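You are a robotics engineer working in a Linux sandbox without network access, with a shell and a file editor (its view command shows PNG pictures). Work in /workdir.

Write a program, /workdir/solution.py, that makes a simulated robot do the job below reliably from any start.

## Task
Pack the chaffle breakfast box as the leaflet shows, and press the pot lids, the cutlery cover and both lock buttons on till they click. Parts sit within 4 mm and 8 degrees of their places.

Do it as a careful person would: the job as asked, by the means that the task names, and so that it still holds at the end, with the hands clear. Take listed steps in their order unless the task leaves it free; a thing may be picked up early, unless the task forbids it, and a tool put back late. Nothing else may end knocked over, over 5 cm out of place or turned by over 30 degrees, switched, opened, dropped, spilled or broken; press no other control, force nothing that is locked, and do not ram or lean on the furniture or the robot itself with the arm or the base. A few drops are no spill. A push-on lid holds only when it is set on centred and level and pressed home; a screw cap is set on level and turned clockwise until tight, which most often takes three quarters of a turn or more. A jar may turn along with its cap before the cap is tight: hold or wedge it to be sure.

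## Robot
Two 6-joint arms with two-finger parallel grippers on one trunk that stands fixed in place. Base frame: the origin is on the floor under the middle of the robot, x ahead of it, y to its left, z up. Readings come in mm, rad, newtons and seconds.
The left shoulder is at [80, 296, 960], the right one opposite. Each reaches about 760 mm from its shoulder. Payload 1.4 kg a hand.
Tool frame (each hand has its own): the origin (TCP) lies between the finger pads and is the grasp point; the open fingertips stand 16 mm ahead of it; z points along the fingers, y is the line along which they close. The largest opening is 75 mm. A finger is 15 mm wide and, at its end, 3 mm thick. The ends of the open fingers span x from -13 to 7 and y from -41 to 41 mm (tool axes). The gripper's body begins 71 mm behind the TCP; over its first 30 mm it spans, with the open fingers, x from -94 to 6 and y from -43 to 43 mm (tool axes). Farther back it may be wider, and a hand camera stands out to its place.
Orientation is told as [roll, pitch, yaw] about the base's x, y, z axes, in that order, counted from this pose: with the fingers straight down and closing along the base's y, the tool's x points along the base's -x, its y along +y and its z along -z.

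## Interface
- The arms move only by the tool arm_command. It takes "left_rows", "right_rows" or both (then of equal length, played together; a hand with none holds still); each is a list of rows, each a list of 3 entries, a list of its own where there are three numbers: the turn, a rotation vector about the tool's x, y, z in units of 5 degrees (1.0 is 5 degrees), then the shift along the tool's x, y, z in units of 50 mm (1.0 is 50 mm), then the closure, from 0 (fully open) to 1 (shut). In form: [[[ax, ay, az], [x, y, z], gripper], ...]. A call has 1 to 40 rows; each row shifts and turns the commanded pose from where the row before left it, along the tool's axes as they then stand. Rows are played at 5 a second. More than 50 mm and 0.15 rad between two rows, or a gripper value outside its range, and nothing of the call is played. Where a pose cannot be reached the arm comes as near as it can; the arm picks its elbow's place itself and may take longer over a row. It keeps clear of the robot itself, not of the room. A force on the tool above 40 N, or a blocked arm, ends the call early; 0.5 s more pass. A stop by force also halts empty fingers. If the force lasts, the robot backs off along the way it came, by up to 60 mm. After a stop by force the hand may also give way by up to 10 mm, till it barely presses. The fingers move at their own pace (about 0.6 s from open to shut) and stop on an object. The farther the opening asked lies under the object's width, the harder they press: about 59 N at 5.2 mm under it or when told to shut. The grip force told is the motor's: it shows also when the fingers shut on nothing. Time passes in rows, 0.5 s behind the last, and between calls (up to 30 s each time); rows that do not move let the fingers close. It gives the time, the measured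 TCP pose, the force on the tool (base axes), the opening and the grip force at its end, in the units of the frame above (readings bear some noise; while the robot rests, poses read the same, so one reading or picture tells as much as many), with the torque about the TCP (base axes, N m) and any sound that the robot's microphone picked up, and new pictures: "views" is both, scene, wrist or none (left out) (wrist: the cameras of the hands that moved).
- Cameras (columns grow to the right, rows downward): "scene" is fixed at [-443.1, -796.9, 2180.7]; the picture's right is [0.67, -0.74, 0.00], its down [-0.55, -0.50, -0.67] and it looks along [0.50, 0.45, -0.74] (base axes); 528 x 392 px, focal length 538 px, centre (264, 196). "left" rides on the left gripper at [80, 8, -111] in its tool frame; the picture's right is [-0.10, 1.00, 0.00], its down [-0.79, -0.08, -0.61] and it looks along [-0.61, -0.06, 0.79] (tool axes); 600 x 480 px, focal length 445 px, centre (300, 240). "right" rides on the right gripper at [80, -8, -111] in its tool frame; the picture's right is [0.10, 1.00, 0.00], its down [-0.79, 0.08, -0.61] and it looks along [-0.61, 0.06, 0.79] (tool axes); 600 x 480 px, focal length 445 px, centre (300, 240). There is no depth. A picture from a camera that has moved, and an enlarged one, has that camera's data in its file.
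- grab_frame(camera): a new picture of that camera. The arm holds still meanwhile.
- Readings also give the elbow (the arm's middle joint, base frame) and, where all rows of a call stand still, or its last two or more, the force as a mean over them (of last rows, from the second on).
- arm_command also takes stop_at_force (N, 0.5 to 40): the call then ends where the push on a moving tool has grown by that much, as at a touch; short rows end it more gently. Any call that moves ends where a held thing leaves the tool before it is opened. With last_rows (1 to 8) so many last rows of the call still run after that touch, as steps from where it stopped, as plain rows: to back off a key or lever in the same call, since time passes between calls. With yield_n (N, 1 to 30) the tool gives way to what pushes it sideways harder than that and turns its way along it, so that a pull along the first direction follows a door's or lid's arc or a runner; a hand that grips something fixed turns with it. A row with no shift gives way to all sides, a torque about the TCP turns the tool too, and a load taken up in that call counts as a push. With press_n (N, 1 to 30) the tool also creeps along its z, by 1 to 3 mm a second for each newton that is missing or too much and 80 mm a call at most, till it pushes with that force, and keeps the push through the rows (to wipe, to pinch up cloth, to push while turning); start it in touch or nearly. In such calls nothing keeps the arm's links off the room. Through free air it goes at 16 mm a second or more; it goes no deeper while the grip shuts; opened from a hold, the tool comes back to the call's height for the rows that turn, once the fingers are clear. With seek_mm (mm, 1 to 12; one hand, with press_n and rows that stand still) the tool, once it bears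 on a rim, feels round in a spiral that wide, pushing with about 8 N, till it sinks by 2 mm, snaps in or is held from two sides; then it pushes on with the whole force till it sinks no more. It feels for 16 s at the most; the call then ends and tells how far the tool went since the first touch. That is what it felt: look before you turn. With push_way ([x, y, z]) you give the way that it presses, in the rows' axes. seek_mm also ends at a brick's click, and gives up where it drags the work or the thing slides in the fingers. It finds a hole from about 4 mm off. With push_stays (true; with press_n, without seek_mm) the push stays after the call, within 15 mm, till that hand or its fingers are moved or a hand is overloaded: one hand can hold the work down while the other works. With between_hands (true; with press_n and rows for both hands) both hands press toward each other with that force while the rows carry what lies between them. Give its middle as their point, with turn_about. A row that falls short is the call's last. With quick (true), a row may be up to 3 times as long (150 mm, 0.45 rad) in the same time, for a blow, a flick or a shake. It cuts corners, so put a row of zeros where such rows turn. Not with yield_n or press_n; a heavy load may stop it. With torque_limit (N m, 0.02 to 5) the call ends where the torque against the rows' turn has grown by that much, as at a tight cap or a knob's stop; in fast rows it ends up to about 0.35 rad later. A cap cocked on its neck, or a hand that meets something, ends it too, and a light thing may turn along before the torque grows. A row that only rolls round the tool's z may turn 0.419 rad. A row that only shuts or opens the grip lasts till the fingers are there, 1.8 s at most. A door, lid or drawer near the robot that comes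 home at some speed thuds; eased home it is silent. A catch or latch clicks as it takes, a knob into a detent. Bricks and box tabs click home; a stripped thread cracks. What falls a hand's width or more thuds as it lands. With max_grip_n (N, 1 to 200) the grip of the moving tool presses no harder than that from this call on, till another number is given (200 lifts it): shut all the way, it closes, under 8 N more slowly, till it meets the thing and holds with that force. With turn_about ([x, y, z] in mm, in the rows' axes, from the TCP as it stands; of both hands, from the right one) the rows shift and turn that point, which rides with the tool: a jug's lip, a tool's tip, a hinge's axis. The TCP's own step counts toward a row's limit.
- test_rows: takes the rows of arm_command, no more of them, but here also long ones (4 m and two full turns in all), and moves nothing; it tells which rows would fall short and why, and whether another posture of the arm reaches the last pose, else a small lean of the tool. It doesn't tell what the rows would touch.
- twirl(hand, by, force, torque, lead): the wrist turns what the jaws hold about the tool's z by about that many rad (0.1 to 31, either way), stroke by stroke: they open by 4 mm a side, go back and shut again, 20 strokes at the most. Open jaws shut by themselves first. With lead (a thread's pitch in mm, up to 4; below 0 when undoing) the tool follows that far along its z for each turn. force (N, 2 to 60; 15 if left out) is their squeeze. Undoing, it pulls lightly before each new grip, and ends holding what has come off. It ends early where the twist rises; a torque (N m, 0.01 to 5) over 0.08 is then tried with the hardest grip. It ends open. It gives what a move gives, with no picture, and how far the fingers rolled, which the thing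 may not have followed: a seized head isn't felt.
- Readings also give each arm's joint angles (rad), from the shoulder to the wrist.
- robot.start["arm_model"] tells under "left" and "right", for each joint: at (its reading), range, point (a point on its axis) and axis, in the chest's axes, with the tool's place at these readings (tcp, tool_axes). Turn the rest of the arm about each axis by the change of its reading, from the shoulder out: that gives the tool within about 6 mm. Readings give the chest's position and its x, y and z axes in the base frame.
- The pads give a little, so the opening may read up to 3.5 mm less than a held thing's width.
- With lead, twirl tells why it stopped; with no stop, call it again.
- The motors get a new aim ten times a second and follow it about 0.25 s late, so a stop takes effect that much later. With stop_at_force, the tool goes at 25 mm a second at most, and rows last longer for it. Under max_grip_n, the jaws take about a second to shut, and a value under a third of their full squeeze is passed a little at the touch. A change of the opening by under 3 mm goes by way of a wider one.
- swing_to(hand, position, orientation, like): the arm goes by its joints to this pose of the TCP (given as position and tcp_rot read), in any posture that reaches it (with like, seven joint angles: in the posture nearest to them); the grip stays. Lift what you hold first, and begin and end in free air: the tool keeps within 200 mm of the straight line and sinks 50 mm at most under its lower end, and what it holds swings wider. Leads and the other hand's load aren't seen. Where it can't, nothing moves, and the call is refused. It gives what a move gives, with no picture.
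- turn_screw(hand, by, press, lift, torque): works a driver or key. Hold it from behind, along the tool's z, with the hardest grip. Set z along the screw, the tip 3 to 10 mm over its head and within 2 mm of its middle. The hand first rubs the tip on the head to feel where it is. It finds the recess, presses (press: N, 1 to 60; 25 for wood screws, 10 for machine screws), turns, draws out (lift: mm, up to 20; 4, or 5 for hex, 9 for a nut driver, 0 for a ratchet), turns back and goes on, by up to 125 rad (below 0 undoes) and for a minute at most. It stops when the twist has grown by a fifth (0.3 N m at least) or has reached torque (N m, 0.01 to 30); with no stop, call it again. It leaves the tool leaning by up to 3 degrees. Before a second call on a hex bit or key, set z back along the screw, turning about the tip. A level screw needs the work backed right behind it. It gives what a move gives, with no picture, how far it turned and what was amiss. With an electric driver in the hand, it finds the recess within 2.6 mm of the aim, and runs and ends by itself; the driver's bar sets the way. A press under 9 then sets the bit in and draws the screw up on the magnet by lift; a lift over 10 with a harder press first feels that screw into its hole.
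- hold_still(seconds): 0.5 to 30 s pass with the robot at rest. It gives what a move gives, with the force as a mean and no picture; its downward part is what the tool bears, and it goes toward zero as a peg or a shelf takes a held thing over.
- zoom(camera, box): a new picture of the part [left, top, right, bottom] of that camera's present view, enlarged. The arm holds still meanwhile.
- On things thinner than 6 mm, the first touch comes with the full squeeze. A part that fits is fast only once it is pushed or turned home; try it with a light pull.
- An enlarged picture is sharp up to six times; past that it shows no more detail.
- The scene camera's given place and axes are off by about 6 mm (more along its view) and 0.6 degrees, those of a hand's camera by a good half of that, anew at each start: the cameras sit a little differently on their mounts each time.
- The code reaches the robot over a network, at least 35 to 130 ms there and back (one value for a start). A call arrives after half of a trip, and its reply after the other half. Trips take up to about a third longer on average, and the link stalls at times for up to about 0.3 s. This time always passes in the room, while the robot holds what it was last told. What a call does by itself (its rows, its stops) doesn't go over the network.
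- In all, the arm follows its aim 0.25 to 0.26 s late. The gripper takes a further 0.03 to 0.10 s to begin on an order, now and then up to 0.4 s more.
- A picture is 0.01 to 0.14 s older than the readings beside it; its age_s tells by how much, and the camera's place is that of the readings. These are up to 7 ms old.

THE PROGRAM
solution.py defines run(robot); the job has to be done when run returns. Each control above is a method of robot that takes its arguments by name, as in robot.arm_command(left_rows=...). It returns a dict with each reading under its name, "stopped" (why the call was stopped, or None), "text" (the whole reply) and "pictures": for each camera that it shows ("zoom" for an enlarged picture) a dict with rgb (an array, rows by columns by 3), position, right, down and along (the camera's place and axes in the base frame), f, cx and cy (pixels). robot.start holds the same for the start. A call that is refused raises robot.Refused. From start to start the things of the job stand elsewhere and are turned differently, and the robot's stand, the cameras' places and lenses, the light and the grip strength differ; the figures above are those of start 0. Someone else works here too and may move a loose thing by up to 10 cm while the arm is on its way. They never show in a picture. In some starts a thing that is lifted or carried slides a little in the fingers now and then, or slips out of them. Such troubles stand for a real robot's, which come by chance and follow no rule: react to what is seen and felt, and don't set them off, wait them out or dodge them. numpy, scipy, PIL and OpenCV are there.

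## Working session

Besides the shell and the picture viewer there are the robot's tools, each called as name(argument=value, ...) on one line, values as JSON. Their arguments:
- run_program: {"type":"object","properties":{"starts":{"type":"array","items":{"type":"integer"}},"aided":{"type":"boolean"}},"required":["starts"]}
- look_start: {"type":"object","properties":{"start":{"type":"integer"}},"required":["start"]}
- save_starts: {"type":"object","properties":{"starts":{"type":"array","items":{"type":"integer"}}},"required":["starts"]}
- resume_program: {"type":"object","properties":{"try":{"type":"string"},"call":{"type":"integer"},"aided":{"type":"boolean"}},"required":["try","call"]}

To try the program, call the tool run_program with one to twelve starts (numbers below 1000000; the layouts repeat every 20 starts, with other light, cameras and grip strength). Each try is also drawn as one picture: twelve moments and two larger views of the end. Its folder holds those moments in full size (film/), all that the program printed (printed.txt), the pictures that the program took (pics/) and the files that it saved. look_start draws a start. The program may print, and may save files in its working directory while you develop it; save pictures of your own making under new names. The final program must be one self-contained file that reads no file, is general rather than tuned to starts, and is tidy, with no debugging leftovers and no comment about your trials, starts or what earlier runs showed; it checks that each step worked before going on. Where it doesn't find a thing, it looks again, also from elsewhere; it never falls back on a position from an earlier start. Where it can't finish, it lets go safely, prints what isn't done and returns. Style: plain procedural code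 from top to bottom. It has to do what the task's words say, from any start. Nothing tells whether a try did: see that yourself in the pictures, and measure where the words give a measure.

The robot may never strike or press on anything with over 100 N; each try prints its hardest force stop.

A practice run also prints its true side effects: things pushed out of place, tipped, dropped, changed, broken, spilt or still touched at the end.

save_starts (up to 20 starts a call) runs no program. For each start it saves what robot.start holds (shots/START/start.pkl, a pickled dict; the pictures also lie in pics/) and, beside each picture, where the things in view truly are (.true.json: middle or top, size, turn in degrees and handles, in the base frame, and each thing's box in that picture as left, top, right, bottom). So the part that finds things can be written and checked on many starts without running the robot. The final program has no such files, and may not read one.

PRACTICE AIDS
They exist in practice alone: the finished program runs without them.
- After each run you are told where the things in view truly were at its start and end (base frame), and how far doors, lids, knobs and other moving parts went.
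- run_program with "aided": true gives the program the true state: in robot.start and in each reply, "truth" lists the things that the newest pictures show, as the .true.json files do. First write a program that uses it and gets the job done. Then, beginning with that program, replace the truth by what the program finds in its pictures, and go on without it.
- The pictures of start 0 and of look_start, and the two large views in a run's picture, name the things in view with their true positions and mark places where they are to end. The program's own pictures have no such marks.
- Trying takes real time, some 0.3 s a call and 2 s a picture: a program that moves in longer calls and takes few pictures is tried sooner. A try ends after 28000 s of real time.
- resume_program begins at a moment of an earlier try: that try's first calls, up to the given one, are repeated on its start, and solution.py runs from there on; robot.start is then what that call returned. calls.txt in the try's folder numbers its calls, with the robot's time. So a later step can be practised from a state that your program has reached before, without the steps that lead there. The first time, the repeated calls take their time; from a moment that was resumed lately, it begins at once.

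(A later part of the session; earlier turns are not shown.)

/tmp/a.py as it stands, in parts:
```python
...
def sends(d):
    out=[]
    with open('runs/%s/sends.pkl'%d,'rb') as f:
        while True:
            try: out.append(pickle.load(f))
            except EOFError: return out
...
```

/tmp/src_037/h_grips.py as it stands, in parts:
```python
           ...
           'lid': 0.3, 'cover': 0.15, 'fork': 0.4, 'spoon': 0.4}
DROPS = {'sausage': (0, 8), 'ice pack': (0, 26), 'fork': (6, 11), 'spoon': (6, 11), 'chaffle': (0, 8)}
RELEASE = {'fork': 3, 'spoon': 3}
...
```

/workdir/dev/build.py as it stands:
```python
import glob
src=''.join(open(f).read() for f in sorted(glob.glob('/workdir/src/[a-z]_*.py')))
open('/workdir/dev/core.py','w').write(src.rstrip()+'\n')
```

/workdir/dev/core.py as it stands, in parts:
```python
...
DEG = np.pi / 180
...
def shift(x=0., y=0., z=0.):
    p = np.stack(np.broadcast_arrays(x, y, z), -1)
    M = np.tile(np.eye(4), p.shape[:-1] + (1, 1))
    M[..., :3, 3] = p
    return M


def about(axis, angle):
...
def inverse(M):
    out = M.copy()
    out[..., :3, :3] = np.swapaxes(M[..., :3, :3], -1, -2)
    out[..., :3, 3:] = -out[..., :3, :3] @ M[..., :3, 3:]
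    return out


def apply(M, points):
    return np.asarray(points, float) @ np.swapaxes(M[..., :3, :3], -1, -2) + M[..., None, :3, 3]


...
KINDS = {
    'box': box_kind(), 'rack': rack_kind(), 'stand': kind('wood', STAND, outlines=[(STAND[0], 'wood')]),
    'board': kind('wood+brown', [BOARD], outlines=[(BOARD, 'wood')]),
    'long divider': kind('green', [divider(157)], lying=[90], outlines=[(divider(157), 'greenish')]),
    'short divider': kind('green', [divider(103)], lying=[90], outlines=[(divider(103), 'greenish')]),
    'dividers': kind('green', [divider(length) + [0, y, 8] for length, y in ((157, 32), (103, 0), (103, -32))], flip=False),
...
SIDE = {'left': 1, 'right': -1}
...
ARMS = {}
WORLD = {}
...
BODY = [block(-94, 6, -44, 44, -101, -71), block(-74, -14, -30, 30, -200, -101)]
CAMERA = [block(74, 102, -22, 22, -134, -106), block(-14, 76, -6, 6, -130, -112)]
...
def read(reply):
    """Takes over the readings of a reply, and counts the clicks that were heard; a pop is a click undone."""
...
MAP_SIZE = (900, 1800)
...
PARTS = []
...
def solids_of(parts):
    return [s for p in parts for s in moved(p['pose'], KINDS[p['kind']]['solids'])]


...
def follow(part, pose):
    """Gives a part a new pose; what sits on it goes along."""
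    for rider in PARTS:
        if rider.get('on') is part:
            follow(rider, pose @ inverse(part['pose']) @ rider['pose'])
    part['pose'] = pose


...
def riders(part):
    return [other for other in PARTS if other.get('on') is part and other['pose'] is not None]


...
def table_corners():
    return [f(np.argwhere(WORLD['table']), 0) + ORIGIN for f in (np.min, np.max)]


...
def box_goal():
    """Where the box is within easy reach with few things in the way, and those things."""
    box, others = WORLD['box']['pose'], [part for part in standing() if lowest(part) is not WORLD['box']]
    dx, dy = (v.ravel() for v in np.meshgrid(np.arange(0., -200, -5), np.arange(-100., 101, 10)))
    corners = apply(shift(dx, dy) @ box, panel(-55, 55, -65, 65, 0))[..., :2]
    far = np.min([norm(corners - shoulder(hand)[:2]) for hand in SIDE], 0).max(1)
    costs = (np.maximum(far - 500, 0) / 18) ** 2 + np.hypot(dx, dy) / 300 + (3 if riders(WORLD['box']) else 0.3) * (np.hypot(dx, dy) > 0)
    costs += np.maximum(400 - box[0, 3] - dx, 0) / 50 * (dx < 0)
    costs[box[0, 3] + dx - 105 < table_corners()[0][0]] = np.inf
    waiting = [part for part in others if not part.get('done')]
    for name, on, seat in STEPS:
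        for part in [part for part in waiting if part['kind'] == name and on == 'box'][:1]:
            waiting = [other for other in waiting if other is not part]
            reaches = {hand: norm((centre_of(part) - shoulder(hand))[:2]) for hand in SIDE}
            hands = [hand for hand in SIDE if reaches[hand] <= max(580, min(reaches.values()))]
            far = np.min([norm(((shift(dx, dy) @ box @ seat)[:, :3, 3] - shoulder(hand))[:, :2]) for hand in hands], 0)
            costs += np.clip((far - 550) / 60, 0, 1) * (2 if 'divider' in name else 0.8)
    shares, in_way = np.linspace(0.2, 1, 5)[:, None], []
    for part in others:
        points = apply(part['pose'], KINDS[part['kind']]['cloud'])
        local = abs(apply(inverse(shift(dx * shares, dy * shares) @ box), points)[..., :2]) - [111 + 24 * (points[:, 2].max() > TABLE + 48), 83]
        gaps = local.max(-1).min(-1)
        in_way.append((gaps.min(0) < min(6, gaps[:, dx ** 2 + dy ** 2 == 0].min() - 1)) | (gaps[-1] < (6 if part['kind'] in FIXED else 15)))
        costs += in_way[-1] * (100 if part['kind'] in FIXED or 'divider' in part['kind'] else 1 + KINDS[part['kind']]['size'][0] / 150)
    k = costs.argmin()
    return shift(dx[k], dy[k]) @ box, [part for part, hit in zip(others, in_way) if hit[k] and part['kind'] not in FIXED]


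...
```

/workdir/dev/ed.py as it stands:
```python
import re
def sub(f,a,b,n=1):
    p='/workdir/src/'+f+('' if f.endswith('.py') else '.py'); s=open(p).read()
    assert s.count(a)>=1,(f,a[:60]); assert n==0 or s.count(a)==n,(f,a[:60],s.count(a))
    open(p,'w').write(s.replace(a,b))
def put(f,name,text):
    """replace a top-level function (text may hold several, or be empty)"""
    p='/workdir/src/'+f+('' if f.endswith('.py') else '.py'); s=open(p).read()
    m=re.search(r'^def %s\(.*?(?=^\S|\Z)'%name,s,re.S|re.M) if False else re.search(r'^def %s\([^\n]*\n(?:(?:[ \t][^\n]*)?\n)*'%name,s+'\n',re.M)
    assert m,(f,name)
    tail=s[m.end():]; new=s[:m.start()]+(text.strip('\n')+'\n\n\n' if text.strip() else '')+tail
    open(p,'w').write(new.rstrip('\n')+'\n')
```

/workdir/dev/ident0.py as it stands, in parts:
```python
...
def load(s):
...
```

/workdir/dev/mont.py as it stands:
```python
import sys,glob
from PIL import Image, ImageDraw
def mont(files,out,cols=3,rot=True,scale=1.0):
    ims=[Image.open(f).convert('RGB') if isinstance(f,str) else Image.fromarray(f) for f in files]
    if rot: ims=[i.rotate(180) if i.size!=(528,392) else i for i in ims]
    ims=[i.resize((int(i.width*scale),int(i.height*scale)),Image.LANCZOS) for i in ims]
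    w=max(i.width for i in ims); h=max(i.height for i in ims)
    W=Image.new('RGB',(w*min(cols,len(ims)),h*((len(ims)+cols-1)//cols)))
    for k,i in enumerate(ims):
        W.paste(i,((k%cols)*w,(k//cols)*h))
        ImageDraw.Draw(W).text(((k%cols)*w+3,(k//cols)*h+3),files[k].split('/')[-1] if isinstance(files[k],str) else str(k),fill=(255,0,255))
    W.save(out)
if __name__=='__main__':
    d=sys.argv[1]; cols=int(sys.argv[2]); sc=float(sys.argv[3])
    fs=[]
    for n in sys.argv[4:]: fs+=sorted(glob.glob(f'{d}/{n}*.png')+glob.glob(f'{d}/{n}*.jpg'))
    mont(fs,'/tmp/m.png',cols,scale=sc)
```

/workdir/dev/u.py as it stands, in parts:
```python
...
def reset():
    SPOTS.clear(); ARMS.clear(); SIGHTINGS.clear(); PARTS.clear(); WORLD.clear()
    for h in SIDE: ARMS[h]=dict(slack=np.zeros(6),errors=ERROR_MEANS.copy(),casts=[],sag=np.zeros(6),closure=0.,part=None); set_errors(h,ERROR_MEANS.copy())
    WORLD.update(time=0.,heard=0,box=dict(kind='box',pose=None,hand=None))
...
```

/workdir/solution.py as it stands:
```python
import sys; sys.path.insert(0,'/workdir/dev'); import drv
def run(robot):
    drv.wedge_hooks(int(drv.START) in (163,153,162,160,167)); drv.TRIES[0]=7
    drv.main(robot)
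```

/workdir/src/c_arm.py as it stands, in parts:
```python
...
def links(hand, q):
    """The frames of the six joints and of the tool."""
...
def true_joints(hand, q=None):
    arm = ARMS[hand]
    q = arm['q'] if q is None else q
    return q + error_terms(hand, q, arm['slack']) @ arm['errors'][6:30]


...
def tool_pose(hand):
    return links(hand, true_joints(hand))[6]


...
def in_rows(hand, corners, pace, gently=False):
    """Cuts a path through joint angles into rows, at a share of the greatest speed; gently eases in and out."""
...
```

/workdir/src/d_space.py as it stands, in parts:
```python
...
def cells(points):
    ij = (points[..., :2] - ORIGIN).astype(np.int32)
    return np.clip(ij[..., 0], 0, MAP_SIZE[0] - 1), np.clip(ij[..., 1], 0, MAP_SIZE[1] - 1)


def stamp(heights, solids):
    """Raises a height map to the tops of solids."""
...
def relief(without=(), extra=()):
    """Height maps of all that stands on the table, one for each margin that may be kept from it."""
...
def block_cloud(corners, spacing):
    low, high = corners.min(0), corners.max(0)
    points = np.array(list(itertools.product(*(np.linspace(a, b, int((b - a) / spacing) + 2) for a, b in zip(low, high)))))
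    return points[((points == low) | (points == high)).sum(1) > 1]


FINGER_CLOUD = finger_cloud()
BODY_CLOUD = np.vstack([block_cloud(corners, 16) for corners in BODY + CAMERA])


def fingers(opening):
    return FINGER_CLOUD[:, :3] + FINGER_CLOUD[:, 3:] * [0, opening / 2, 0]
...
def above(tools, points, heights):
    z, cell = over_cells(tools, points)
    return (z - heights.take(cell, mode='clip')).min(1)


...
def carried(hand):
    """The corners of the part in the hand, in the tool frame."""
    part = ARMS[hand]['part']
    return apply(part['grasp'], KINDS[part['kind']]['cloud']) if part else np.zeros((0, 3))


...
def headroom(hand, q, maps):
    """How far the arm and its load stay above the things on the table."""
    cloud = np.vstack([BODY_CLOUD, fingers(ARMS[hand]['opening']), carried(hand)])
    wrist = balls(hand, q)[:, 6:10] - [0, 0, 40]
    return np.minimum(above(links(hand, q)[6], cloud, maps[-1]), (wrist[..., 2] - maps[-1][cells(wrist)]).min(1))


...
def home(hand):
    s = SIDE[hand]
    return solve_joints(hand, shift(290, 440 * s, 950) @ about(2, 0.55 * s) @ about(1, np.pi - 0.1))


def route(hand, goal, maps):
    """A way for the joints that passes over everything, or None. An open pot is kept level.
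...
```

```bash
cd /workdir; sed -n 1,40p dev/dry.py; grep -n "'cloud'\]\|carried(" src/*.py | cut -c1-170; grep -n "def begin" -A22 src/*.py
```

```text
"""kinematic dry run of the planner: python3 dry.py state.pkl [v]"""
import sys; sys.path.insert(0,'/workdir/dev')
from u import *
import functools,traceback
OUT=[]; W={}
def tdesc(t): return 'l%.0f'%np.degrees(np.arccos(-t[2,2]))
def send(hand,path=(),rest=0,closing=0,**o):
    arm=ARMS[hand]; path=list(path); W['t']+=0.6+0.2*(len(path)+rest)
    if path: arm['aim']=path[-1]; arm['q']=path[-1].copy()
    want=(1-arm['closure'])*75; arm['opening']=max(want,W.get(hand,0)) if want<0.1 else want
core.STICTION=0*core.STICTION; core.send=send; core.take=lambda h:dict(hand=h); core.resync=lambda h:None
def observe(views,things): core.update_held(); return {h:np.eye(4) for h in SIDE},[1.]*len(things)
core.observe=observe; core.find_in_hand=lambda p,v,*a:True; core.look_for_bearer=lambda p:None; core.fit_widely=lambda p,*a,**k:(p['pose'],0,1.,99,[]); core.fit_part=lambda p,*a,**k:(p['pose'],0,1.,99,[])
def press(h,g,p,heard): WORLD["heard"]+=1; return 0.
core.press=press
def wrap(name,f):
    o=getattr(core,name)
    def g(*a,**k): f(*a,**k); return o(*a,**k)
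    setattr(core,name,g)
def on_grab(h,p,g): W[h]=g['width'][0]; OUT.append('g%s%s%s%s'%(h[0].upper(),tdesc(p['pose']@g['tool'][0]),'' if g['sound'][0] else '~%.0f'%np.degrees(norm(unscrew(inverse(g['grip'][0])@g['tool'][0])[3:])),'w%d'%g['which'][0] if g['which'][0] and p['kind']!='box' else ''))
def on_ho(p,plan): W[OTHER[p['hand']]]=plan['taken']['width'][0]; OUT.append('HO')
wrap('grab',on_grab); wrap('hand_over',on_ho)
wrap('set_down',lambda p,t,w,b=None:OUT.append(('seat' if b else 'park')+tdesc(t['poses'](w)[0]@inverse(p['grasp']))+('d%.0f'%t['drop'](w)[0] if t['drop'](w)[0]>.5 else '')))
wrap('drag',lambda h,t,l,p:OUT.append('drag%.0f/%.0f'%(norm((p-l['pose'])[:2,3]),unscrew(inverse(l['pose'])@p)[5]/DEG)))
wrap('recover',lambda t:OUT.append('!!'+str(t)+'!!'))
_ti=core.tip_in
def tip_in(h,p,P,g,m):
    t0=tool_pose(h); r=_ti(h,p,P,g,m); OUT.append('<tip none>' if r is None else '<tip l%.0f r%.0f->%.0f at%s->%s move%s back%.0f->%.0f>'%(np.degrees(np.arccos(-r[0][2,2])),np.degrees(np.arcsin(t0[2,1])),np.degrees(np.arcsin(r[0][2,1])),g['grip'][0][:3,3].round(),r[1][:3,3].round(),(r[0]-t0)[:3,3].round(),core.backing(p['kind'],g['grip'][0]),core.backing(p['kind'],r[1]))); return r
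core.tip_in=tip_in
_route=core.route
def route(hand,goal,maps):
    r=_route(hand,goal,maps)
    if r is None:
        q=np.array([true_joints(hand),goal]); OUT.append('<noroute %s %s head%s gap%s body%s>'%(hand,sys._getframe(2).f_code.co_name,headroom(hand,q,maps).round(),arm_gap(hand,q).round(),body_gap(hand,q).round()))
    return r
core.route=route
core.print=lambda *a:None; core.look_for=lambda p:OUT.append('LOOK'); wrap('draw_near',lambda p:OUT.append('draw'))
def dry(f):
    reset(); load_state(f); W['t']=0; t0=time.process_time()
    for h,a in ARMS.items(): a.update(q=read_joints(h,home(h)),sag=np.zeros(6),opening=75.); a['aim']=a['q'].copy()
src/d_space.py:119:def carried(hand):
src/d_space.py:122:    return apply(part['grasp'], KINDS[part['kind']]['cloud']) if part else np.zeros((0, 3))
src/d_space.py:129:        load = carried(h)
src/d_space.py:139:    cloud = np.vstack([BODY_CLOUD, fingers(ARMS[hand]['opening']), carried(hand)])
src/g_finding.py:90:    middle, body = apply(rest, [shape['middle']])[0], apply(rest, shape['cloud'])
src/g_finding.py:173:    core = apply(pose, shape['middle'] + 0.5 * (shape['cloud'] - shape['middle']))
src/h_grips.py:222:        free = room[cells(apply(poses, shape['cloud']))].min(1)
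src/h_grips.py:318:        body = (norm(taker[:, 10:, None] - shape['cloud']) - radii[10:, None]).min((1, 2))
src/h_grips.py:337:                       above(poses, shape['cloud'], maps[-1])], 0)
src/i_observing.py:199:    points = apply(part['pose'], KINDS[part['kind']]['cloud']) + [0, 0, 1]
src/i_observing.py:254:    points, maps, more = apply(pose, KINDS[name]['cloud']) + [0, 0, 1], relief(extra=moved(pose, KINDS[name]['solids'])), []
src/j_handling.py:309:    cloud, maps = with_riders(stand)['cloud'], relief([stand, *riders(stand)])
src/j_handling.py:391:        strokes = some_of(strokes, free & ((above(poses, KINDS[part['kind']]['cloud'], lanes) > 0) | (norm(moves[:, :3, 3]) < 35)))
src/j_handling.py:479:    cloud = KINDS[part['kind']]['cloud']
src/k_job.py:39:        i, j = cells(apply(part['pose'], KINDS[part['kind']]['cloud']))
src/k_job.py:202:        points = apply(part['pose'], KINDS[part['kind']]['cloud'])
src/k_job.py:387:                height = apply(tool_pose(hand), carried(hand))[:, 2].min() - TABLE
src/f_looking.py:125:def begin(robot):
src/f_looking.py-126-    """Sets up what is known before anything has been seen, and brings both arms home."""
src/f_looking.py-127-    for known in (ARMS, WORLD, PARTS, SIGHTINGS, SPOTS):
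src/f_looking.py-128-        known.clear()
src/f_looking.py-129-    for hand in SIDE:
src/f_looking.py-130-        ARMS[hand] = dict(slack=np.zeros(6), casts=[], sag=np.zeros(6), closure=0., part=None, shunned=[])
src/f_looking.py-131-        set_errors(hand, ERROR_MEANS.copy())
src/f_looking.py-132-    x = ORIGIN[0] + np.arange(MAP_SIZE[0], dtype=np.float32)
src/f_looking.py-133-    unknown = np.tile(TABLE + np.clip(100 + 2 * (x[:, None] - 620), 100, 300), MAP_SIZE[1])
src/f_looking.py-134-    WORLD.update(robot=robot, time=0., heard=0, box=dict(kind='box', pose=None, hand=None), fixtures=unknown.astype(np.float32))
src/f_looking.py-135-    PARTS.append(WORLD['box'])
src/f_looking.py-136-    read(robot.start)
src/f_looking.py-137-    for hand in SIDE:
src/f_looking.py-138-        resync(hand)
src/f_looking.py-139-    for hand in SIDE:
src/f_looking.py-140-        travel(hand, home(hand))
src/f_looking.py-141-
```

```bash
cd /workdir; cat dev/u.py; ls states | head -30; cat > /tmp/chk3.py <<'E'
import sys; sys.path.insert(0,'/workdir/dev')
from u import *
import pickle
S=[]
with open('/workdir/runs/039_start177/sends.pkl','rb') as f:
    while True:
        try: S.append(pickle.load(f))
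        except EOFError: break
k=[i for i,s in enumerate(S) if s[8]=='lid'][0]
for s in S[k-3:k+6]: print(s[0],s[1].round(2),s[4].round(2),s[5].round(),s[6:])
E
python3 /tmp/chk3.py
```

```text
import os; os.environ['OMP_NUM_THREADS']='1'; os.environ['OPENBLAS_NUM_THREADS']='1'
import core
from core import *
import pickle,time
from mont import mont
cv2.setNumThreads(1)
np.set_printoptions(precision=2, suppress=True, linewidth=200)
def reset():
    SPOTS.clear(); ARMS.clear(); SIGHTINGS.clear(); PARTS.clear(); WORLD.clear()
    for h in SIDE: ARMS[h]=dict(slack=np.zeros(6),errors=ERROR_MEANS.copy(),casts=[],sag=np.zeros(6),closure=0.,part=None); set_errors(h,ERROR_MEANS.copy())
    WORLD.update(time=0.,heard=0,box=dict(kind='box',pose=None,hand=None))
def rgb_of(view): return view['rgb'] if 'rgb' in view else np.clip((view['soft']/512)**2-4,0,255).astype(np.uint8)
def draw(view,items,s=1.,im=None,blockers=()):
    if im is None: im=cv2.resize(rgb_of(view),None,fx=s,fy=s,interpolation=cv2.INTER_CUBIC)
    for shape,pose,*col in items:
        P=outline(view,pose,shape,list(blockers),3)
        for p in linearised(view,pose,P)[0]: cv2.circle(im,tuple(int(round(a)) for a in ((p+.5)*s-.5)*16),10,col[0] if col else (255,0,255),-1,cv2.LINE_AA,4)
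    return im
LOG=[]
def log(*a):
    with open('log.txt','a') as f: print('%6.1f #%d'%(WORLD.get('t') or 0,len(LOG)),*a,file=f)
def record(keep=True):
    """log every picture (png) with arm states and truth"""
    orig=core.make_view; oread=core.read
    def rd(reply):
        if 'truth' in reply: WORLD['truth']=reply['truth']
        WORLD['t']=reply.get('t',WORLD.get('t'))
        return oread(reply)
    def mv(hand,pic):
        v=orig(hand,pic); v['n']=len(LOG)
        e=dict(hand=hand,f=pic['f'],cx=pic['cx'],cy=pic['cy'],png=cv2.imencode('.png',pic['rgb'],[cv2.IMWRITE_PNG_COMPRESSION,1])[1],states=v['states'],truth=WORLD.get('truth'),tag=WORLD.get('tag'),t=WORLD.get('t'))
        LOG.append(None)
        with open('views.pkl','ab') as f: pickle.dump(e,f)
        return v
    core.make_view=mv; core.read=rd
def entries(d):
    out=[]
    with open(d+'/views.pkl','rb') as f:
        while True:
            try: out.append(pickle.load(f))
            except EOFError: return out
def view_of(e):
    for h,(q,sl,o) in e['states'].items(): ARMS[h].update(q=q,slack=sl,opening=o)
    rgb=cv2.imdecode(e['png'],1); v=core.make_view(e['hand'],dict(rgb=rgb,f=e['f'],cx=e['cx'],cy=e['cy'])); v['rgb']=rgb
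    return v
def save_state(name='state.pkl'):
    pickle.dump((ARMS,{k:v for k,v in WORLD.items() if k!='robot'},PARTS,SIGHTINGS,SPOTS),open(name,'wb'))
def load_state(name):
    a,w,p,s,*sp=pickle.load(open(name,'rb')); ARMS.clear(); ARMS.update(a); WORLD.update(w); PARTS[:]=p; SIGHTINGS[:]=s
    for h,a in ARMS.items(): a.setdefault('shunned',[]); set_errors(h,np.r_[a['errors'],np.zeros(35-len(a['errors']))])
    if sp: SPOTS[:]=sp[0]
    else: SPOTS[:]=WORLD.pop('spots'); SIGHTINGS[:]=[(h,q,sl,[(k,seen,spread)]) for h,q,sl,k,seen,spread in s]
def show_cal():
    for h,a in ARMS.items(): e=a['errors']; print(h,sum(s[0]==h for s in SIGHTINGS),e[:3],*np.degrees(e[3:6])[None],*np.degrees(e[6:30]).reshape(-1,6),e[30:])
def residuals():
    R=[]
    for hand,q,slack,things in SIGHTINGS:
        C=camera_model(hand,q,slack)[0]
        for k,seen,spread in things:
            m=inverse(seen)@inverse(C)@SPOTS[k]; a=seen[:3,3]; b=(inverse(C)@SPOTS[k])[:3,3]
            R.append(np.r_[norm(np.cross(unit(a),b)),unscrew(m)@np.linalg.solve(spread,unscrew(m)),k])
    return np.array(R)
NAMES={'breakfast box':'box','chaffle half':'chaffle','sausage link':'sausage','cream cheese pot':'cheese pot','breakfast box lid':'lid','travel fork':'fork','travel spoon':'spoon','lock button':'button','cutlery cover':'cover'}
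def truth_of(E):
    T=[]
    for e in E:
        for t in e['truth'] or []:
            T=[o for o in T if not(o['name']==t['name'] and norm(np.array(o['centre'])-t['centre'])<12)]+[t]
    return T
def truth_poses(T,box=None):
    b=[t for t in T if t['name']=='breakfast box'][-1]
    G=(WORLD['box']['pose'] if box is None else box)@inverse(shift(*b['centre'][:2],740)@about(2,b['yaw']*DEG))
    G=shift(*(apply(G,[b['centre']])[0,:2]-b['centre'][:2]),0)
    return [(NAMES.get(t['name'],t['name']),G@shift(*t['centre'])@about(2,t['yaw']*DEG)@shift(*-KINDS[NAMES.get(t['name'],t['name'])]['middle']),t) for t in T if NAMES.get(t['name'],t['name']) in KINDS]
RUNS=sorted(__import__('glob').glob('/workdir/runs/009_start*')+__import__('glob').glob('/workdir/runs/013_start*'))
def recal(d):
    reset(); load_state(d+'/state.pkl'); E=entries(d); old=list(SIGHTINGS); SIGHTINGS.clear()
    for e in E:
        m=[s for s in old if s[0]==e['hand'] and norm(s[1]-e['states'][e['hand']][0])<1e-6]
        if m and e['tag'] in('find','cal'):
            v=view_of(e); k,seen,_=m[0][3][0]
            note_sightings(v,{k:track(KINDS['box'],v['pose']@seen,alone(v),weights(10,10,10,2,2,2),(4,3,2,2,2))})
    calibrate(6); WORLD['box']['pose']=SPOTS[-1]; PARTS[:]=[WORLD['box']]; save_state(d+'/state2.pkl')
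def crops(V,point,half=60,items=(),colour=None,n=4,size=240):
    out=[]
    for v in best_views(V,np.array(point,float),n):
        X=apply(inverse(v['pose']),[point])[0]; u=pixels(v,X); w=half*v['f']/X[2]; s=size/2/w
        M=np.float32([[s,0,size/2-s*u[0]],[0,s,size/2-s*u[1]]]); im=cv2.warpAffine(rgb_of(v),M,(size,size),flags=cv2.INTER_CUBIC)
        for shape,pose,*col in items:
            P=outline(v,pose,shape,[],5/s)
            for p in linearised(v,pose,P)[0]: cv2.circle(im,tuple(int(round(a)) for a in (M[:,:2]@p+M[:,2])*16),10,col[0] if col else (255,0,255),-1,cv2.LINE_AA,4)
        out.append(im)
        if colour: out.append(cv2.warpAffine(np.dstack([(colour_map(v,colour)*255).astype(np.uint8)]*3),M,(size,size)))
    return out+[np.zeros((size,size,3),np.uint8)]*(n*(1+bool(colour))-len(out))
start0
start1
start10
start11
start12
start13
start14
start15
start16
start17
start18
start19
start2
start3
start4
start5
start6
start7
start8
start9
right [-0.39  1.12  0.96  1.05  1.61  1.2 ] [-0.39  1.13  0.95  1.05  1.62  1.2 ] [-2.  1.  0.] ('slide', 'g', None)
right [-0.39  1.13  0.95  1.05  1.62  1.2 ] [-0.39  1.13  0.95  1.05  1.62  1.2 ] [-1. -1. -0.] ('slide', 'g', None)
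right [-0.39  1.13  0.95  1.05  1.62  1.2 ] [-0.39  1.14  0.93  1.06  1.62  1.2 ] [-2. -1.  0.] ('grip', 'grab', None)
right [-0.39  1.14  0.93  1.06  1.62  1.2 ] [-0.39  1.09  0.86  1.2   1.62  1.2 ] [-5.  2. -2.] ('slide', 'g', 'lid')
left [0.72 0.88 0.73 1.24 1.44 0.26] [-0.54  0.08  1.85  1.08  1.59 -0.06] [ 0. -2. -0.] ('travel', 'travel', None)
right [-0.39  1.09  0.86  1.19  1.62  1.2 ] [ 0.59  0.85  1.15  1.13  1.55 -0.95] [-0. -0. -1.] ('travel', 'set_down', 'lid')
left [-0.54  0.08  1.85  1.08  1.59 -0.06] [ 0.66 -0.36  2.57  0.01  1.29  0.22] [ 1. -0.  0.] ('travel', 'look_from', None)
right [ 0.59  0.85  1.15  1.13  1.55 -0.95] [ 0.59  0.84  1.11  1.18  1.55 -0.95] [-0. -0. -2.] ('slide', 'g', 'lid')
right [ 0.59  0.84  1.11  1.18  1.55 -0.95] [-0.28  0.19  1.81  1.11  1.57 -0.05] [-4.  0. -2.] ('travel', 'stand_aside', 'lid')
```

```bash
cd /workdir; cat > /tmp/chk3.py <<'E'
import sys; sys.path.insert(0,'/workdir/dev')
from u import *
reset()
for h in SIDE: ARMS[h].update(q=home(h),opening=75.,shunned=[])
box=WORLD['box']; box['pose']=shift(421,-87,740)@about(2,89.33*DEG); PARTS.append(box)
WORLD['fixtures']=np.full(MAP_SIZE,740,np.float32)
q0=np.array([-0.39,1.09,0.86,1.19,1.62,1.2]); q1=np.array([0.59,0.85,1.15,1.13,1.55,-0.95])
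import pickle,glob
print(glob.glob('/workdir/ck/177*'))
ARMS['right'].update(q=np.array([-0.39,1.14,0.93,1.06,1.62,1.2]),opening=2.4)
T=tool_pose('right'); print(T[:3,3])
lid=dict(kind='lid',hand='right')
T1=links('right',true_joints('right',q1))[6]; print(T1[:3,3])
P=box['pose']@shift(z=61.2+25); 
for yaw in (0,np.pi):
    print((inverse(P@about(2,yaw))@T1)[:3,3])
G=inverse(P)@T1; G[:3,3]=[4,-24*np.sign(-G[1,3]) ,24]; lid['grasp']=inverse(G); ARMS['right']['part']=lid
dz=740-(T@lid['grasp'])[2,3]; print('dz',dz)
box['pose']=shift(*(T1@lid['grasp'])[:2,3],740-dz)@about(2,89.33*DEG); WORLD['fixtures']-=dz
ARMS['right']['q']=q0
maps=relief(); way=route('right',true_joints('right',q1),maps); print(len(way))
rows=in_rows('right',way,0.3); print(len(in_rows('right',way,0.7,True)))
raw=np.zeros(MAP_SIZE,np.float32); stamp(raw,solids_of([box]))
xs,ys=np.meshgrid(np.arange(-110,111,2.),np.arange(-82,83,2.)); D=np.c_[xs.ravel(),ys.ravel(),0*xs.ravel()]
xs,ys=np.meshgrid(np.arange(-134,135,2.),np.arange(-13,14,2.)); D=np.r_[D,np.c_[xs.ravel(),ys.ravel(),0*xs.ravel()]]
L=links('right',rows)[6]@lid['grasp']
print(np.c_[L[:,:3,3],above(L,D,raw),headroom('right',rows,maps)].round()[::4])
E
python3 /tmp/chk3.py
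```

```text
['/workdir/ck/177_459.9.ck', '/workdir/ck/177_1629.1.ck', '/workdir/ck/177_1354.1.ck', '/workdir/ck/177_1038.4.ck', '/workdir/ck/177_750.2.ck', '/workdir/ck/177_1098.4.ck', '/workdir/ck/177_779.2.ck', '/workdir/ck/177_1382.4.ck', '/workdir/ck/177_802.8.ck', '/workdir/ck/177_1064.5.ck', '/workdir/ck/177_410.0.ck', '/workdir/ck/177_241.1.ck', '/workdir/ck/177_285.0.ck', '/workdir/ck/177_711.1.ck', '/workdir/ck/177_329.3.ck', '/workdir/ck/177_581.5.ck', '/workdir/ck/177_493.2.ck', '/workdir/ck/177_540.4.ck', '/workdir/ck/177_128.2.ck', '/workdir/ck/177_673.5.ck', '/workdir/ck/177_367.7.ck']
[ 526.25 -455.    761.14]
[446.38 -81.27 843.11]
[  6.03 -25.31  16.91]
[-6.03 25.31 16.91]
dz 3.099100967967047
3
35
[[ 548. -451.  793.  789.   52.]
 [ 548. -427.  804.  801.   64.]
 [ 547. -398.  806.  802.   65.]
 [ 543. -371.  807.  804.   67.]
 [ 539. -344.  808.  806.   69.]
 [ 533. -320.  809.   10.    4.]
 [ 526. -297.  810.   11.   50.]
 [ 518. -275.  811.   13.   10.]
 [ 510. -254.  812.   -1.   11.]
 [ 501. -235.  813.    0.    9.]
 [ 492. -217.  814.    1.   10.]
 [ 483. -200.  815.    2.   14.]
 [ 475. -184.  816.    3.   12.]
 [ 466. -168.  816.    4.   11.]
 [ 458. -153.  817.    5.   22.]
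 [ 450. -138.  818.    5.   15.]
 [ 442. -123.  818.    5.   10.]
 [ 434. -108.  819.    6.    8.]
 [ 426.  -93.  819.    6.    2.]]
```

```bash
cd /workdir; cat > /tmp/e.py <<'E'
import sys; sys.path.insert(0,'/workdir/dev')
from ed import *
sub('i_observing',"""    for rider in PARTS:
        if rider.get('on') is part:
            follow(rider, pose @ inverse(part['pose']) @ rider['pose'])
""","""    for rider in riders(part):
        follow(rider, pose @ inverse(part['pose']) @ rider['pose'])
""")
sub('h_grips',"'fork': (6, 11), 'spoon': (6, 11)","'fork': (8.5, 12), 'spoon': (8.5, 12)")
sub('k_job',"costs[box[0, 3] + dx - 105 < table_corners()[0][0]] = np.inf","costs[(box[0, 3] + dx - 105 < table_corners()[0][0]) & (dx < 0)] = np.inf")
sub('d_space',"""for corners in BODY + CAMERA])
""","""for corners in BODY + CAMERA])
LOAD_CLOUDS = {name: np.vstack([block_cloud(corners, 20) for corners, colour in shape['outlines'] if colour])
               if shape['size'][0] > 100 else shape['cloud'] for name, shape in KINDS.items()}
""")
sub('d_space','''"""The corners of the part in the hand, in the tool frame."""''','''"""Points along the edges of the part in the hand, in the tool frame."""''')
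sub('d_space',"apply(part['grasp'], KINDS[part['kind']]['cloud'])","apply(part['grasp'], LOAD_CLOUDS[part['kind']])")
sub('h_grips',"above(poses, shape['cloud'], maps[-1])","above(poses, LOAD_CLOUDS[name], maps[-1])")
E
python3 /tmp/e.py; sed -n 295,343p src/h_grips.py; python3 dev/build.py; python3 dev/lint.py; cd dev; python3 -c "
from u import *
print({k:len(v) for k,v in LOAD_CLOUDS.items()})"; cd ..; python3 /tmp/chk3.py | tail -22; sed -n 40,70p dev/dry.py
```

```text
    return FINGERTIP + 6 - apply(inverse(tool), KINDS[name]['hull'])[..., 2].min(-1)


def varied(grips, count):
    """The best grips, leaving out those that are much like a better one."""
    for step in (5, 7, 10, 14, 20):
        keys = np.c_[grips['which'], grips['grip'][:, :3, 3] / step, grips['grip'][:, :3, 2] * 28 / step, grips['grip'][:, :3, 1]].round()
        rows = np.sort(np.unique(keys, axis=0, return_index=True)[1])
        if len(rows) < 1.5 * count:
            break
    return some_of(grips, rows[:count])


def plan_handover(hand, name, given, taken, maps):
    """The best pair of grips for giving and for taking a part, with the part's pose in the air; None if there is none."""
    given, other, shape = varied(given, 50), OTHER[hand], KINDS[name]
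    taken = varied(taken, 4000 // (len(given['mark']) + 4))
    turns = shape['alike'][::9 if shape['spin'] is not None else 1]
    taken = together(*[{**taken, 'grip': turn @ taken['grip']} for turn in turns])
    radii, giver, gaps = HAND_BALLS[:, 3], hand_balls(given['grip'], given['width']).astype(np.float32), np.inf
    for back in (0, 25):
        taker = hand_balls(taken['grip'] @ shift(z=-back), taken['width'] + 18).astype(np.float32)
        gaps = np.minimum(gaps, [(norm(taker[:, :, None] - each) - radii[:, None] - radii).min((1, 2)) for each in giver])
        body = (norm(taker[:, 10:, None] - shape['cloud']) - radii[10:, None]).min((1, 2))
        gaps = np.where(body > 0, gaps, -1)
    marks = np.where(gaps > 3, given['mark'][:, None] + taken['mark'] + np.minimum(gaps, 12) / 6, -np.inf)
    for _ in range(12):
        i, j = np.unravel_index(marks.argmax(), marks.shape)
        if not np.isfinite(marks[i, j]):
            break
        poses = shift(*RANDOM.uniform([300, -160, TABLE + 110], [480, 160, TABLE + 240], (12000, 3)).T)
        poses[:, :3, :3] = Rotation.from_quat(RANDOM.normal(size=(len(poses), 4))).as_matrix()
        ease = np.ones(len(poses))
        for h, tool, spare in ((hand, given['grip'][i], 5), (other, taken['grip'][j], 30)):
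            for back in (0, backing(name, tool) + spare):
                ease = np.minimum(ease, comfort(h, poses @ tool @ shift(z=-back)))
                poses, ease = poses[ease > 0.5], ease[ease > 0.5]
        q, other_q = solve_joints(hand, poses @ given['grip'][i]), solve_joints(other, poses @ taken['grip'][j])
        a, b = balls(hand, q), balls(other, other_q)
        apart = norm(a[:, :, None] - b[:, None]) - ARM_BALLS[:, 4:] - ARM_BALLS[:, 4]
        room = np.min([apart[:, :10].min((1, 2)), apart[:, :, :10].min((1, 2)), body_gap(hand, q) + 10, body_gap(other, other_q) + 10,
                       arm_gap(other, other_q, home(hand)) - 30, headroom(hand, q, maps), headroom(other, other_q, maps),
                       above(poses, LOAD_CLOUDS[name], maps[-1])], 0)
        if (room > 20).any():
            worth = np.where(room > 20, ease + np.minimum(room, 50) / 50 - (poses[:, 2, 3] - TABLE) / 150, -np.inf)
            return dict(given=some_of(given, [i]), taken=some_of(taken, [j]), pose=poses[worth.argmax()], mark=marks[i, j])
        marks -= 0.3 * np.outer(given['grip'][:, :3, 2] @ given['grip'][i, :3, 2] > 0.95, taken['grip'][:, :3, 2] @ taken['grip'][j, :3, 2] > 0.95)
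        marks[i, j] = -np.inf
    return None
unused top ['run']
dups ['KINDS']
long lines 0 150
Counter({'box': 21, 'heard': 10, 'fixtures': 6, 'table': 6, 'robot': 4, 'time': 2})
{'box': 176, 'rack': 52, 'stand': 48, 'board': 44, 'long divider': 44, 'short divider': 36, 'dividers': 116, 'sausage': 150, 'chaffle': 81, 'lid': 116, 'ice pack': 114, 'syrup pot': 96, 'cheese pot': 96, 'pot lid': 96, 'button': 96, 'fork': 44, 'spoon': 44, 'cover': 48}
3
35
[[ 549. -451.  793.  789.   52.]
 [ 548. -442.  833.  829.   93.]
 [ 548. -413.  833.  829.   92.]
 [ 546. -385.  832.  829.   92.]
 [ 542. -358.  832.  829.   92.]
 [ 537. -332.  832.  829.   26.]
 [ 531. -308.  831.   32.   11.]
 [ 523. -286.  830.   32.   11.]
 [ 515. -265.  830.   17.   11.]
 [ 507. -245.  829.   16.   25.]
 [ 498. -226.  828.   16.   24.]
 [ 489. -208.  828.   15.   23.]
 [ 481. -192.  827.   14.   22.]
 [ 472. -176.  826.   13.   21.]
 [ 463. -160.  825.   12.   20.]
 [ 455. -145.  824.   11.   19.]
 [ 447. -130.  823.   10.   18.]
 [ 439. -115.  822.    9.    5.]
 [ 431. -100.  820.    7.    1.]
 [ 422.  -85.  819.    6.   -0.]]
    for h,a in ARMS.items(): a.update(q=read_joints(h,home(h)),sag=np.zeros(6),opening=75.); a['aim']=a['q'].copy()
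    for p in PARTS:
        if 'divider' in p['kind']: p['on']=[s for s in PARTS if s['kind']=='stand'][0]
    res=[]; [s.setdefault('place',s['pose']) for s in PARTS if s['kind']=='stand']
    try:
        for k,(fn,a) in enumerate([(core.bring_box_near,('  ',))]+[(core.do_step,s) for s in STEPS]):
            OUT.clear(); OUT.append('%d%s:'%(k-1,a[0][:2] if a else ''))
            try: core.persist(fn,*a,tries=4)
            finally: res.append(' '.join(OUT))
    except Setback as e: res.append('FAILED '+str(e))
    except Exception: res.append(traceback.format_exc()[-600:])
    if 'v' not in sys.argv: res=[r for r in res if len(r.split())>3 or '~' in r or 'FAIL' in r]
    print(f.split('/')[-2][-7:],'t%.0f cpu%.0f'%(W['t'],time.process_time()-t0),' | '.join(res),flush=True)
if __name__=='__main__':
    for s in sys.argv[1].split(','): dry(__import__('glob').glob('/workdir/states/start%s/state.pkl'%s)[0])
```

```bash
cd /workdir; cat > /tmp/e.py <<'E'
import sys; sys.path.insert(0,'/workdir/dev')
from ed import *
sub('d_space',"LOAD_CLOUDS","EDGE_CLOUDS",0); sub('h_grips',"LOAD_CLOUDS","EDGE_CLOUDS",0)
sub('h_grips',"room[cells(apply(poses, shape['cloud']))]","room[cells(apply(poses, EDGE_CLOUDS[part['kind']]))]")
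sub('k_job',"        points = apply(part['pose'], KINDS[part['kind']]['cloud'])\n        local","        points = apply(part['pose'], EDGE_CLOUDS[part['kind']])\n        local")
sub('j_handling',"above(poses, KINDS[part['kind']]['cloud'], lanes)","above(poses, EDGE_CLOUDS[part['kind']], lanes)")
E
python3 /tmp/e.py; python3 dev/build.py; python3 dev/lint.py; cd dev; sed -i 's/^core.press=press/core.press=press; core.came_along=lambda *a:False/' dry.py; (timeout 500 python3 dry.py 0,1,2,3,4,5,6,7,8,9 > /tmp/dry_a.txt 2>&1 &  timeout 500 python3 dry.py 10,11,12,13,14,15,16,17,18,19 > /tmp/dry_b.txt 2>&1; wait); cut -c1-420 /tmp/dry_a.txt /tmp/dry_b.txt
```

```text
unused top ['run']
dups ['KINDS']
long lines 0 150
Counter({'box': 21, 'heard': 10, 'fixtures': 6, 'table': 6, 'robot': 4, 'time': 2})
start0 t786 cpu22 -1  : gLl3 parkl3 gLl6 parkl6 gRl0 parkl0 gLl1 parkl0 gRl18 drag174/0 | 0lo: gLl67~13 drag36/-7 LOOK gLl56 seatl56 | 4sa: gLl44 HO seatl9d7 | 5ic: gLl16 parkl11 gRl35 seatl35d23 | 9ch: gLl5w1 HO seatl1
start1 t716 cpu22 -1  : gRl1 parkl1 gLl1 parkl1 gRl12 parkl12 gRl7 parkl7 gLl25 drag135/0 | 0lo: gLl28~12 drag26/13 LOOK gLl57 seatl57 | 9ch: gLl60~49 <tip l59 r39->38 at[ 5.  0. 32.]->[ 4.  0. 29.] move[-10.  -9.  -5.] back39->46> parkl49 gLl6 seatl6
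start2 t734 cpu19 -1  : gRl1 parkl1 gLl6 parkl6 gRl1 parkl1 gRl25 parkl25 gRl1 drag160/0 | 0lo: gLl57~23 drag41/-1 LOOK gLl64 seatl64 | 9ch: gLl59~38 parkl57 gRl2 seatl2d1 | 18sp: gRl10 parkl10 gRl13 seatl13d12
start3 t813 cpu21 -1  : gRl0 parkl0 gRl1 parkl1 gLl5 parkl5 gRl9 parkl9 gRl18 parkl18 gRl0 drag141/0 | 0lo: gRl63 HO seatl28 | 1sh: gRl67 HO seatl39 | 2sh: gRl66 HO seatl37 | 3sa: gLl10 HO seatl16d6 | 5ic: draw LOOK gLl46~45 <tip l44 r-41->-39 at[ 4.  0. 42.]->[ 3.  0. 33.] move[-12.  -9.  -9.] back43->57> parkl21 gRl41 seatl41d24
start4 t681 cpu17 -1  : gRl4 parkl4 gLl1 parkl1 gLl8 drag117/0 | 0lo: gLl13 drag39/20 LOOK gLl43 seatl43 | 3sa: gLl20 HO seatl14d5 | 5ic: gLl63~29 seatl59d26 | 9ch: gLl59 parkl58 gLl8 seatl8
start5 t693 cpu20 -1  : gRl0 parkl0 gLl0 parkl0 gRl3 parkl3 gRl2 parkl2 gRl1 drag165/0 | 0lo: gLl44~16 drag42/6 LOOK gLl45 seatl45 | 7ch: gLl6w1 HO seatl8d1
start6 t748 cpu22 -1  : gRl1 parkl1 gLl1 parkl1 gRl7 parkl7 gRl2 parkl2 gRl23 drag145/0 | 0lo: gLl22 drag39/19 LOOK gLl50 seatl50 | 4sa: gLl41 HO seatl12d4 | 7ch: gLl15 seatl15 <noroute left set_down head[45.  8.] gap[119.  32.] body[ 90. 190.]> | 9ch: draw LOOK gLl46~47 <tip l45 r40->39 at[ 4.  0. 36.]->[ 1.  0. 27.] move[ -9.   8. -11.] back34->45> parkl26 gLl3 seatl3
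start7 t654 cpu18 -1  : gRl1 parkl1 gLl8 parkl8 gRl1 parkl1 gLl21 drag140/0 | 4sa: gLl49 HO seatl11d2
start8 t747 cpu21 -1  : gRl1 parkl1 gLl1 parkl1 gRl2 parkl2 gRl10 parkl10 gRl19 drag129/0 | 0lo: gLl14 drag34/20 LOOK gLl42 seatl42 | 5ic: gLl64~47 <tip l62 r-41->-39 at[ 8.  0. 37.]->[ 5.  0. 31.] move[-4. 15. -5.] back59->66> HO seatl30d21 | 9ch: gLl59~35 <tip l56 r-29->-24 at[14.  0. 35.]->[ 5.  0. 29.] move[ 2. 12. -6.] back35->47> parkl53 gLl9 seatl9
start9 t657 cpu15 -1  : gRl0 drag36/0 | 9ch: gRl56 parkl56 gRl9 seatl9 | 13po: gRl9 <noroute right look_from head[ 3. 29.] gap[42. 64.] body[201. 117.]> seatl9
start10 t796 cpu25 -1  : gRl4 parkl4 gRl0 parkl0 gLl2 parkl2 gRl1 drag161/0 | 0lo: gLl7 drag38/13 LOOK gLl17 HO HO seatl37 | 3sa: gLl10 HO seatl16 | 5ic: gLl59~22 seatl56d25 | 9ch: gLl55~32 parkl55 gLl5 seatl5 | 11ch: gLl0 parkl0 gRl4 seatl4 | 18sp: draw LOOK gLl44 parkl44 gRl2 seatl2d12
start11 t643 cpu18 -1  : gRl4 parkl4 gLl0 parkl0 gLl1 drag135/0
start12 t778 cpu18 -1  : gRl7 parkl7 gLl0 parkl0 gLl2 parkl2 gLl10 drag112/0 | 0lo: gLl37~14 drag41/-6 LOOK gLl51 seatl51 | 5ic: draw LOOK gLl51~46 <tip l45 r-44->-41 at[-3.  0. 41.]->[-3.  0. 37.] move[-15. -11.  -5.] back50->53> parkl21 gLl3 seatl3d23
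start13 t757 cpu23 -1  : gRl4 parkl4 gLl3 parkl3 gRl10 parkl10 gRl1 parkl1 gRl0 drag125/0 | 0lo: gLl47~35 drag44/-2 LOOK gLl51~12 drag0/0 LOOK gLl61 seatl61 | 1sh: gLl50 drag1/-0 LOOK gLl52 HO HO seatl43 | 3sa: gLl11 HO seatl18
start14 t700 cpu19 -1  : gLl1 parkl1 gRl1 parkl1 gRl0 parkl0 gRl2 parkl2 gRl26 drag184/0 | 0lo: gLl42~20 drag44/-5 LOOK gLl61 seatl61 | 7ch: gLl5w1 HO seatl22d1
start15 t636 cpu16 -1  : gLl3 parkl3 gRl11 parkl11 gLl18 drag107/0 | 8ch: gLl49~19 seatl47d3
start16 t705 cpu21 -1  : gRl1 parkl1 gRl2 parkl2 gLl6 parkl6 gLl16 parkl16 gRl1 drag160/0 | 0lo: gLl15~12 drag36/-14 LOOK gLl61 seatl61 | 5ic: gLl51 HO seatl36d21
start17 t668 cpu20 -1  : gRl1 parkl0 gRl3 parkl3 gRl2 drag132/0 | 0lo: gLl1 drag30/7 LOOK gLl38 seatl38 | 9ch: gLl62~43 <tip l60 r-40->-40 at[12.  0. 31.]->[ 7.  0. 26.] move[-0. 13. -8.] back37->46> parkl49 gRl6 seatl6
start18 t707 cpu23 -1  : gRl1 parkl1 gRl12 parkl12 gRl1 parkl1 gRl5 parkl5 gRl3 drag125/0 | 0lo: gLl4 drag38/10 LOOK gLl34 seatl34 | 3sa: gLl4 HO seatl17d6 | 9ch: gLl59~27 parkl61d3 gLl1 seatl1
start19 t764 cpu23 -1  : gLl3 parkl3 gRl0 parkl0 gLl8 parkl8 gRl4 drag150/0 | 0lo: gLl67~20 drag43/-7 LOOK gLl67 HO seatl24 | 2sh: gLl65 HO seatl47 | 9ch: draw LOOK gLl60~40 <tip l58 r30->27 at[-5.  0. 36.]->[-4.  0. 34.] move[ -4. -11.  -3.] back40->45> parkl54 gLl0 seatl0
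```

```bash
cd /workdir; for d in runs/039_*; do echo $d $(grep CHECKPOINT $d/log.txt | sed -n '1p;$p' | awk '{print $(NF-1), $NF}'); done; cp dev/core.py solution.py; cp -r src /tmp/src_040; python3 -c "import ast;ast.parse(open('solution.py').read())"; wc -l solution.py; head -20 solution.py; free -m; df -h /workdir | tail -1
```

```text
runs/039_start151 269 13:20 333 13:41
runs/039_start153 259 13:20 390 13:47
runs/039_start160 262 13:20 372 13:47
runs/039_start162 262 13:20 370 13:53
runs/039_start163 263 13:20 339 13:46
runs/039_start167 256 13:19 341 13:44
runs/039_start168 259 13:20 507 13:48
runs/039_start177 258 13:20 573 13:58
3179 solution.py
"""Packs the chaffle breakfast box.

Lengths are in mm and poses are 4 x 4 matrices in the base frame. The box serves to calibrate
both arms. Parts are found by colour and tracked by their outlines; every pick and every
placing is planned against a height map of the table and checked in new pictures.
"""
import contextlib
import itertools
import re
from collections import Counter

import cv2
import numpy as np
from scipy.linalg import block_diag
from scipy.spatial import ConvexHull
from scipy.spatial.transform import Rotation

DEG = np.pi / 180
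RANDOM = np.random.default_rng(0)

               total        used        free      shared  buff/cache   available
Mem:            3984         404        3430          13         398        3580
Swap:              0           0           0
/dev/vda        252G  5.6G   76G   7% /
```

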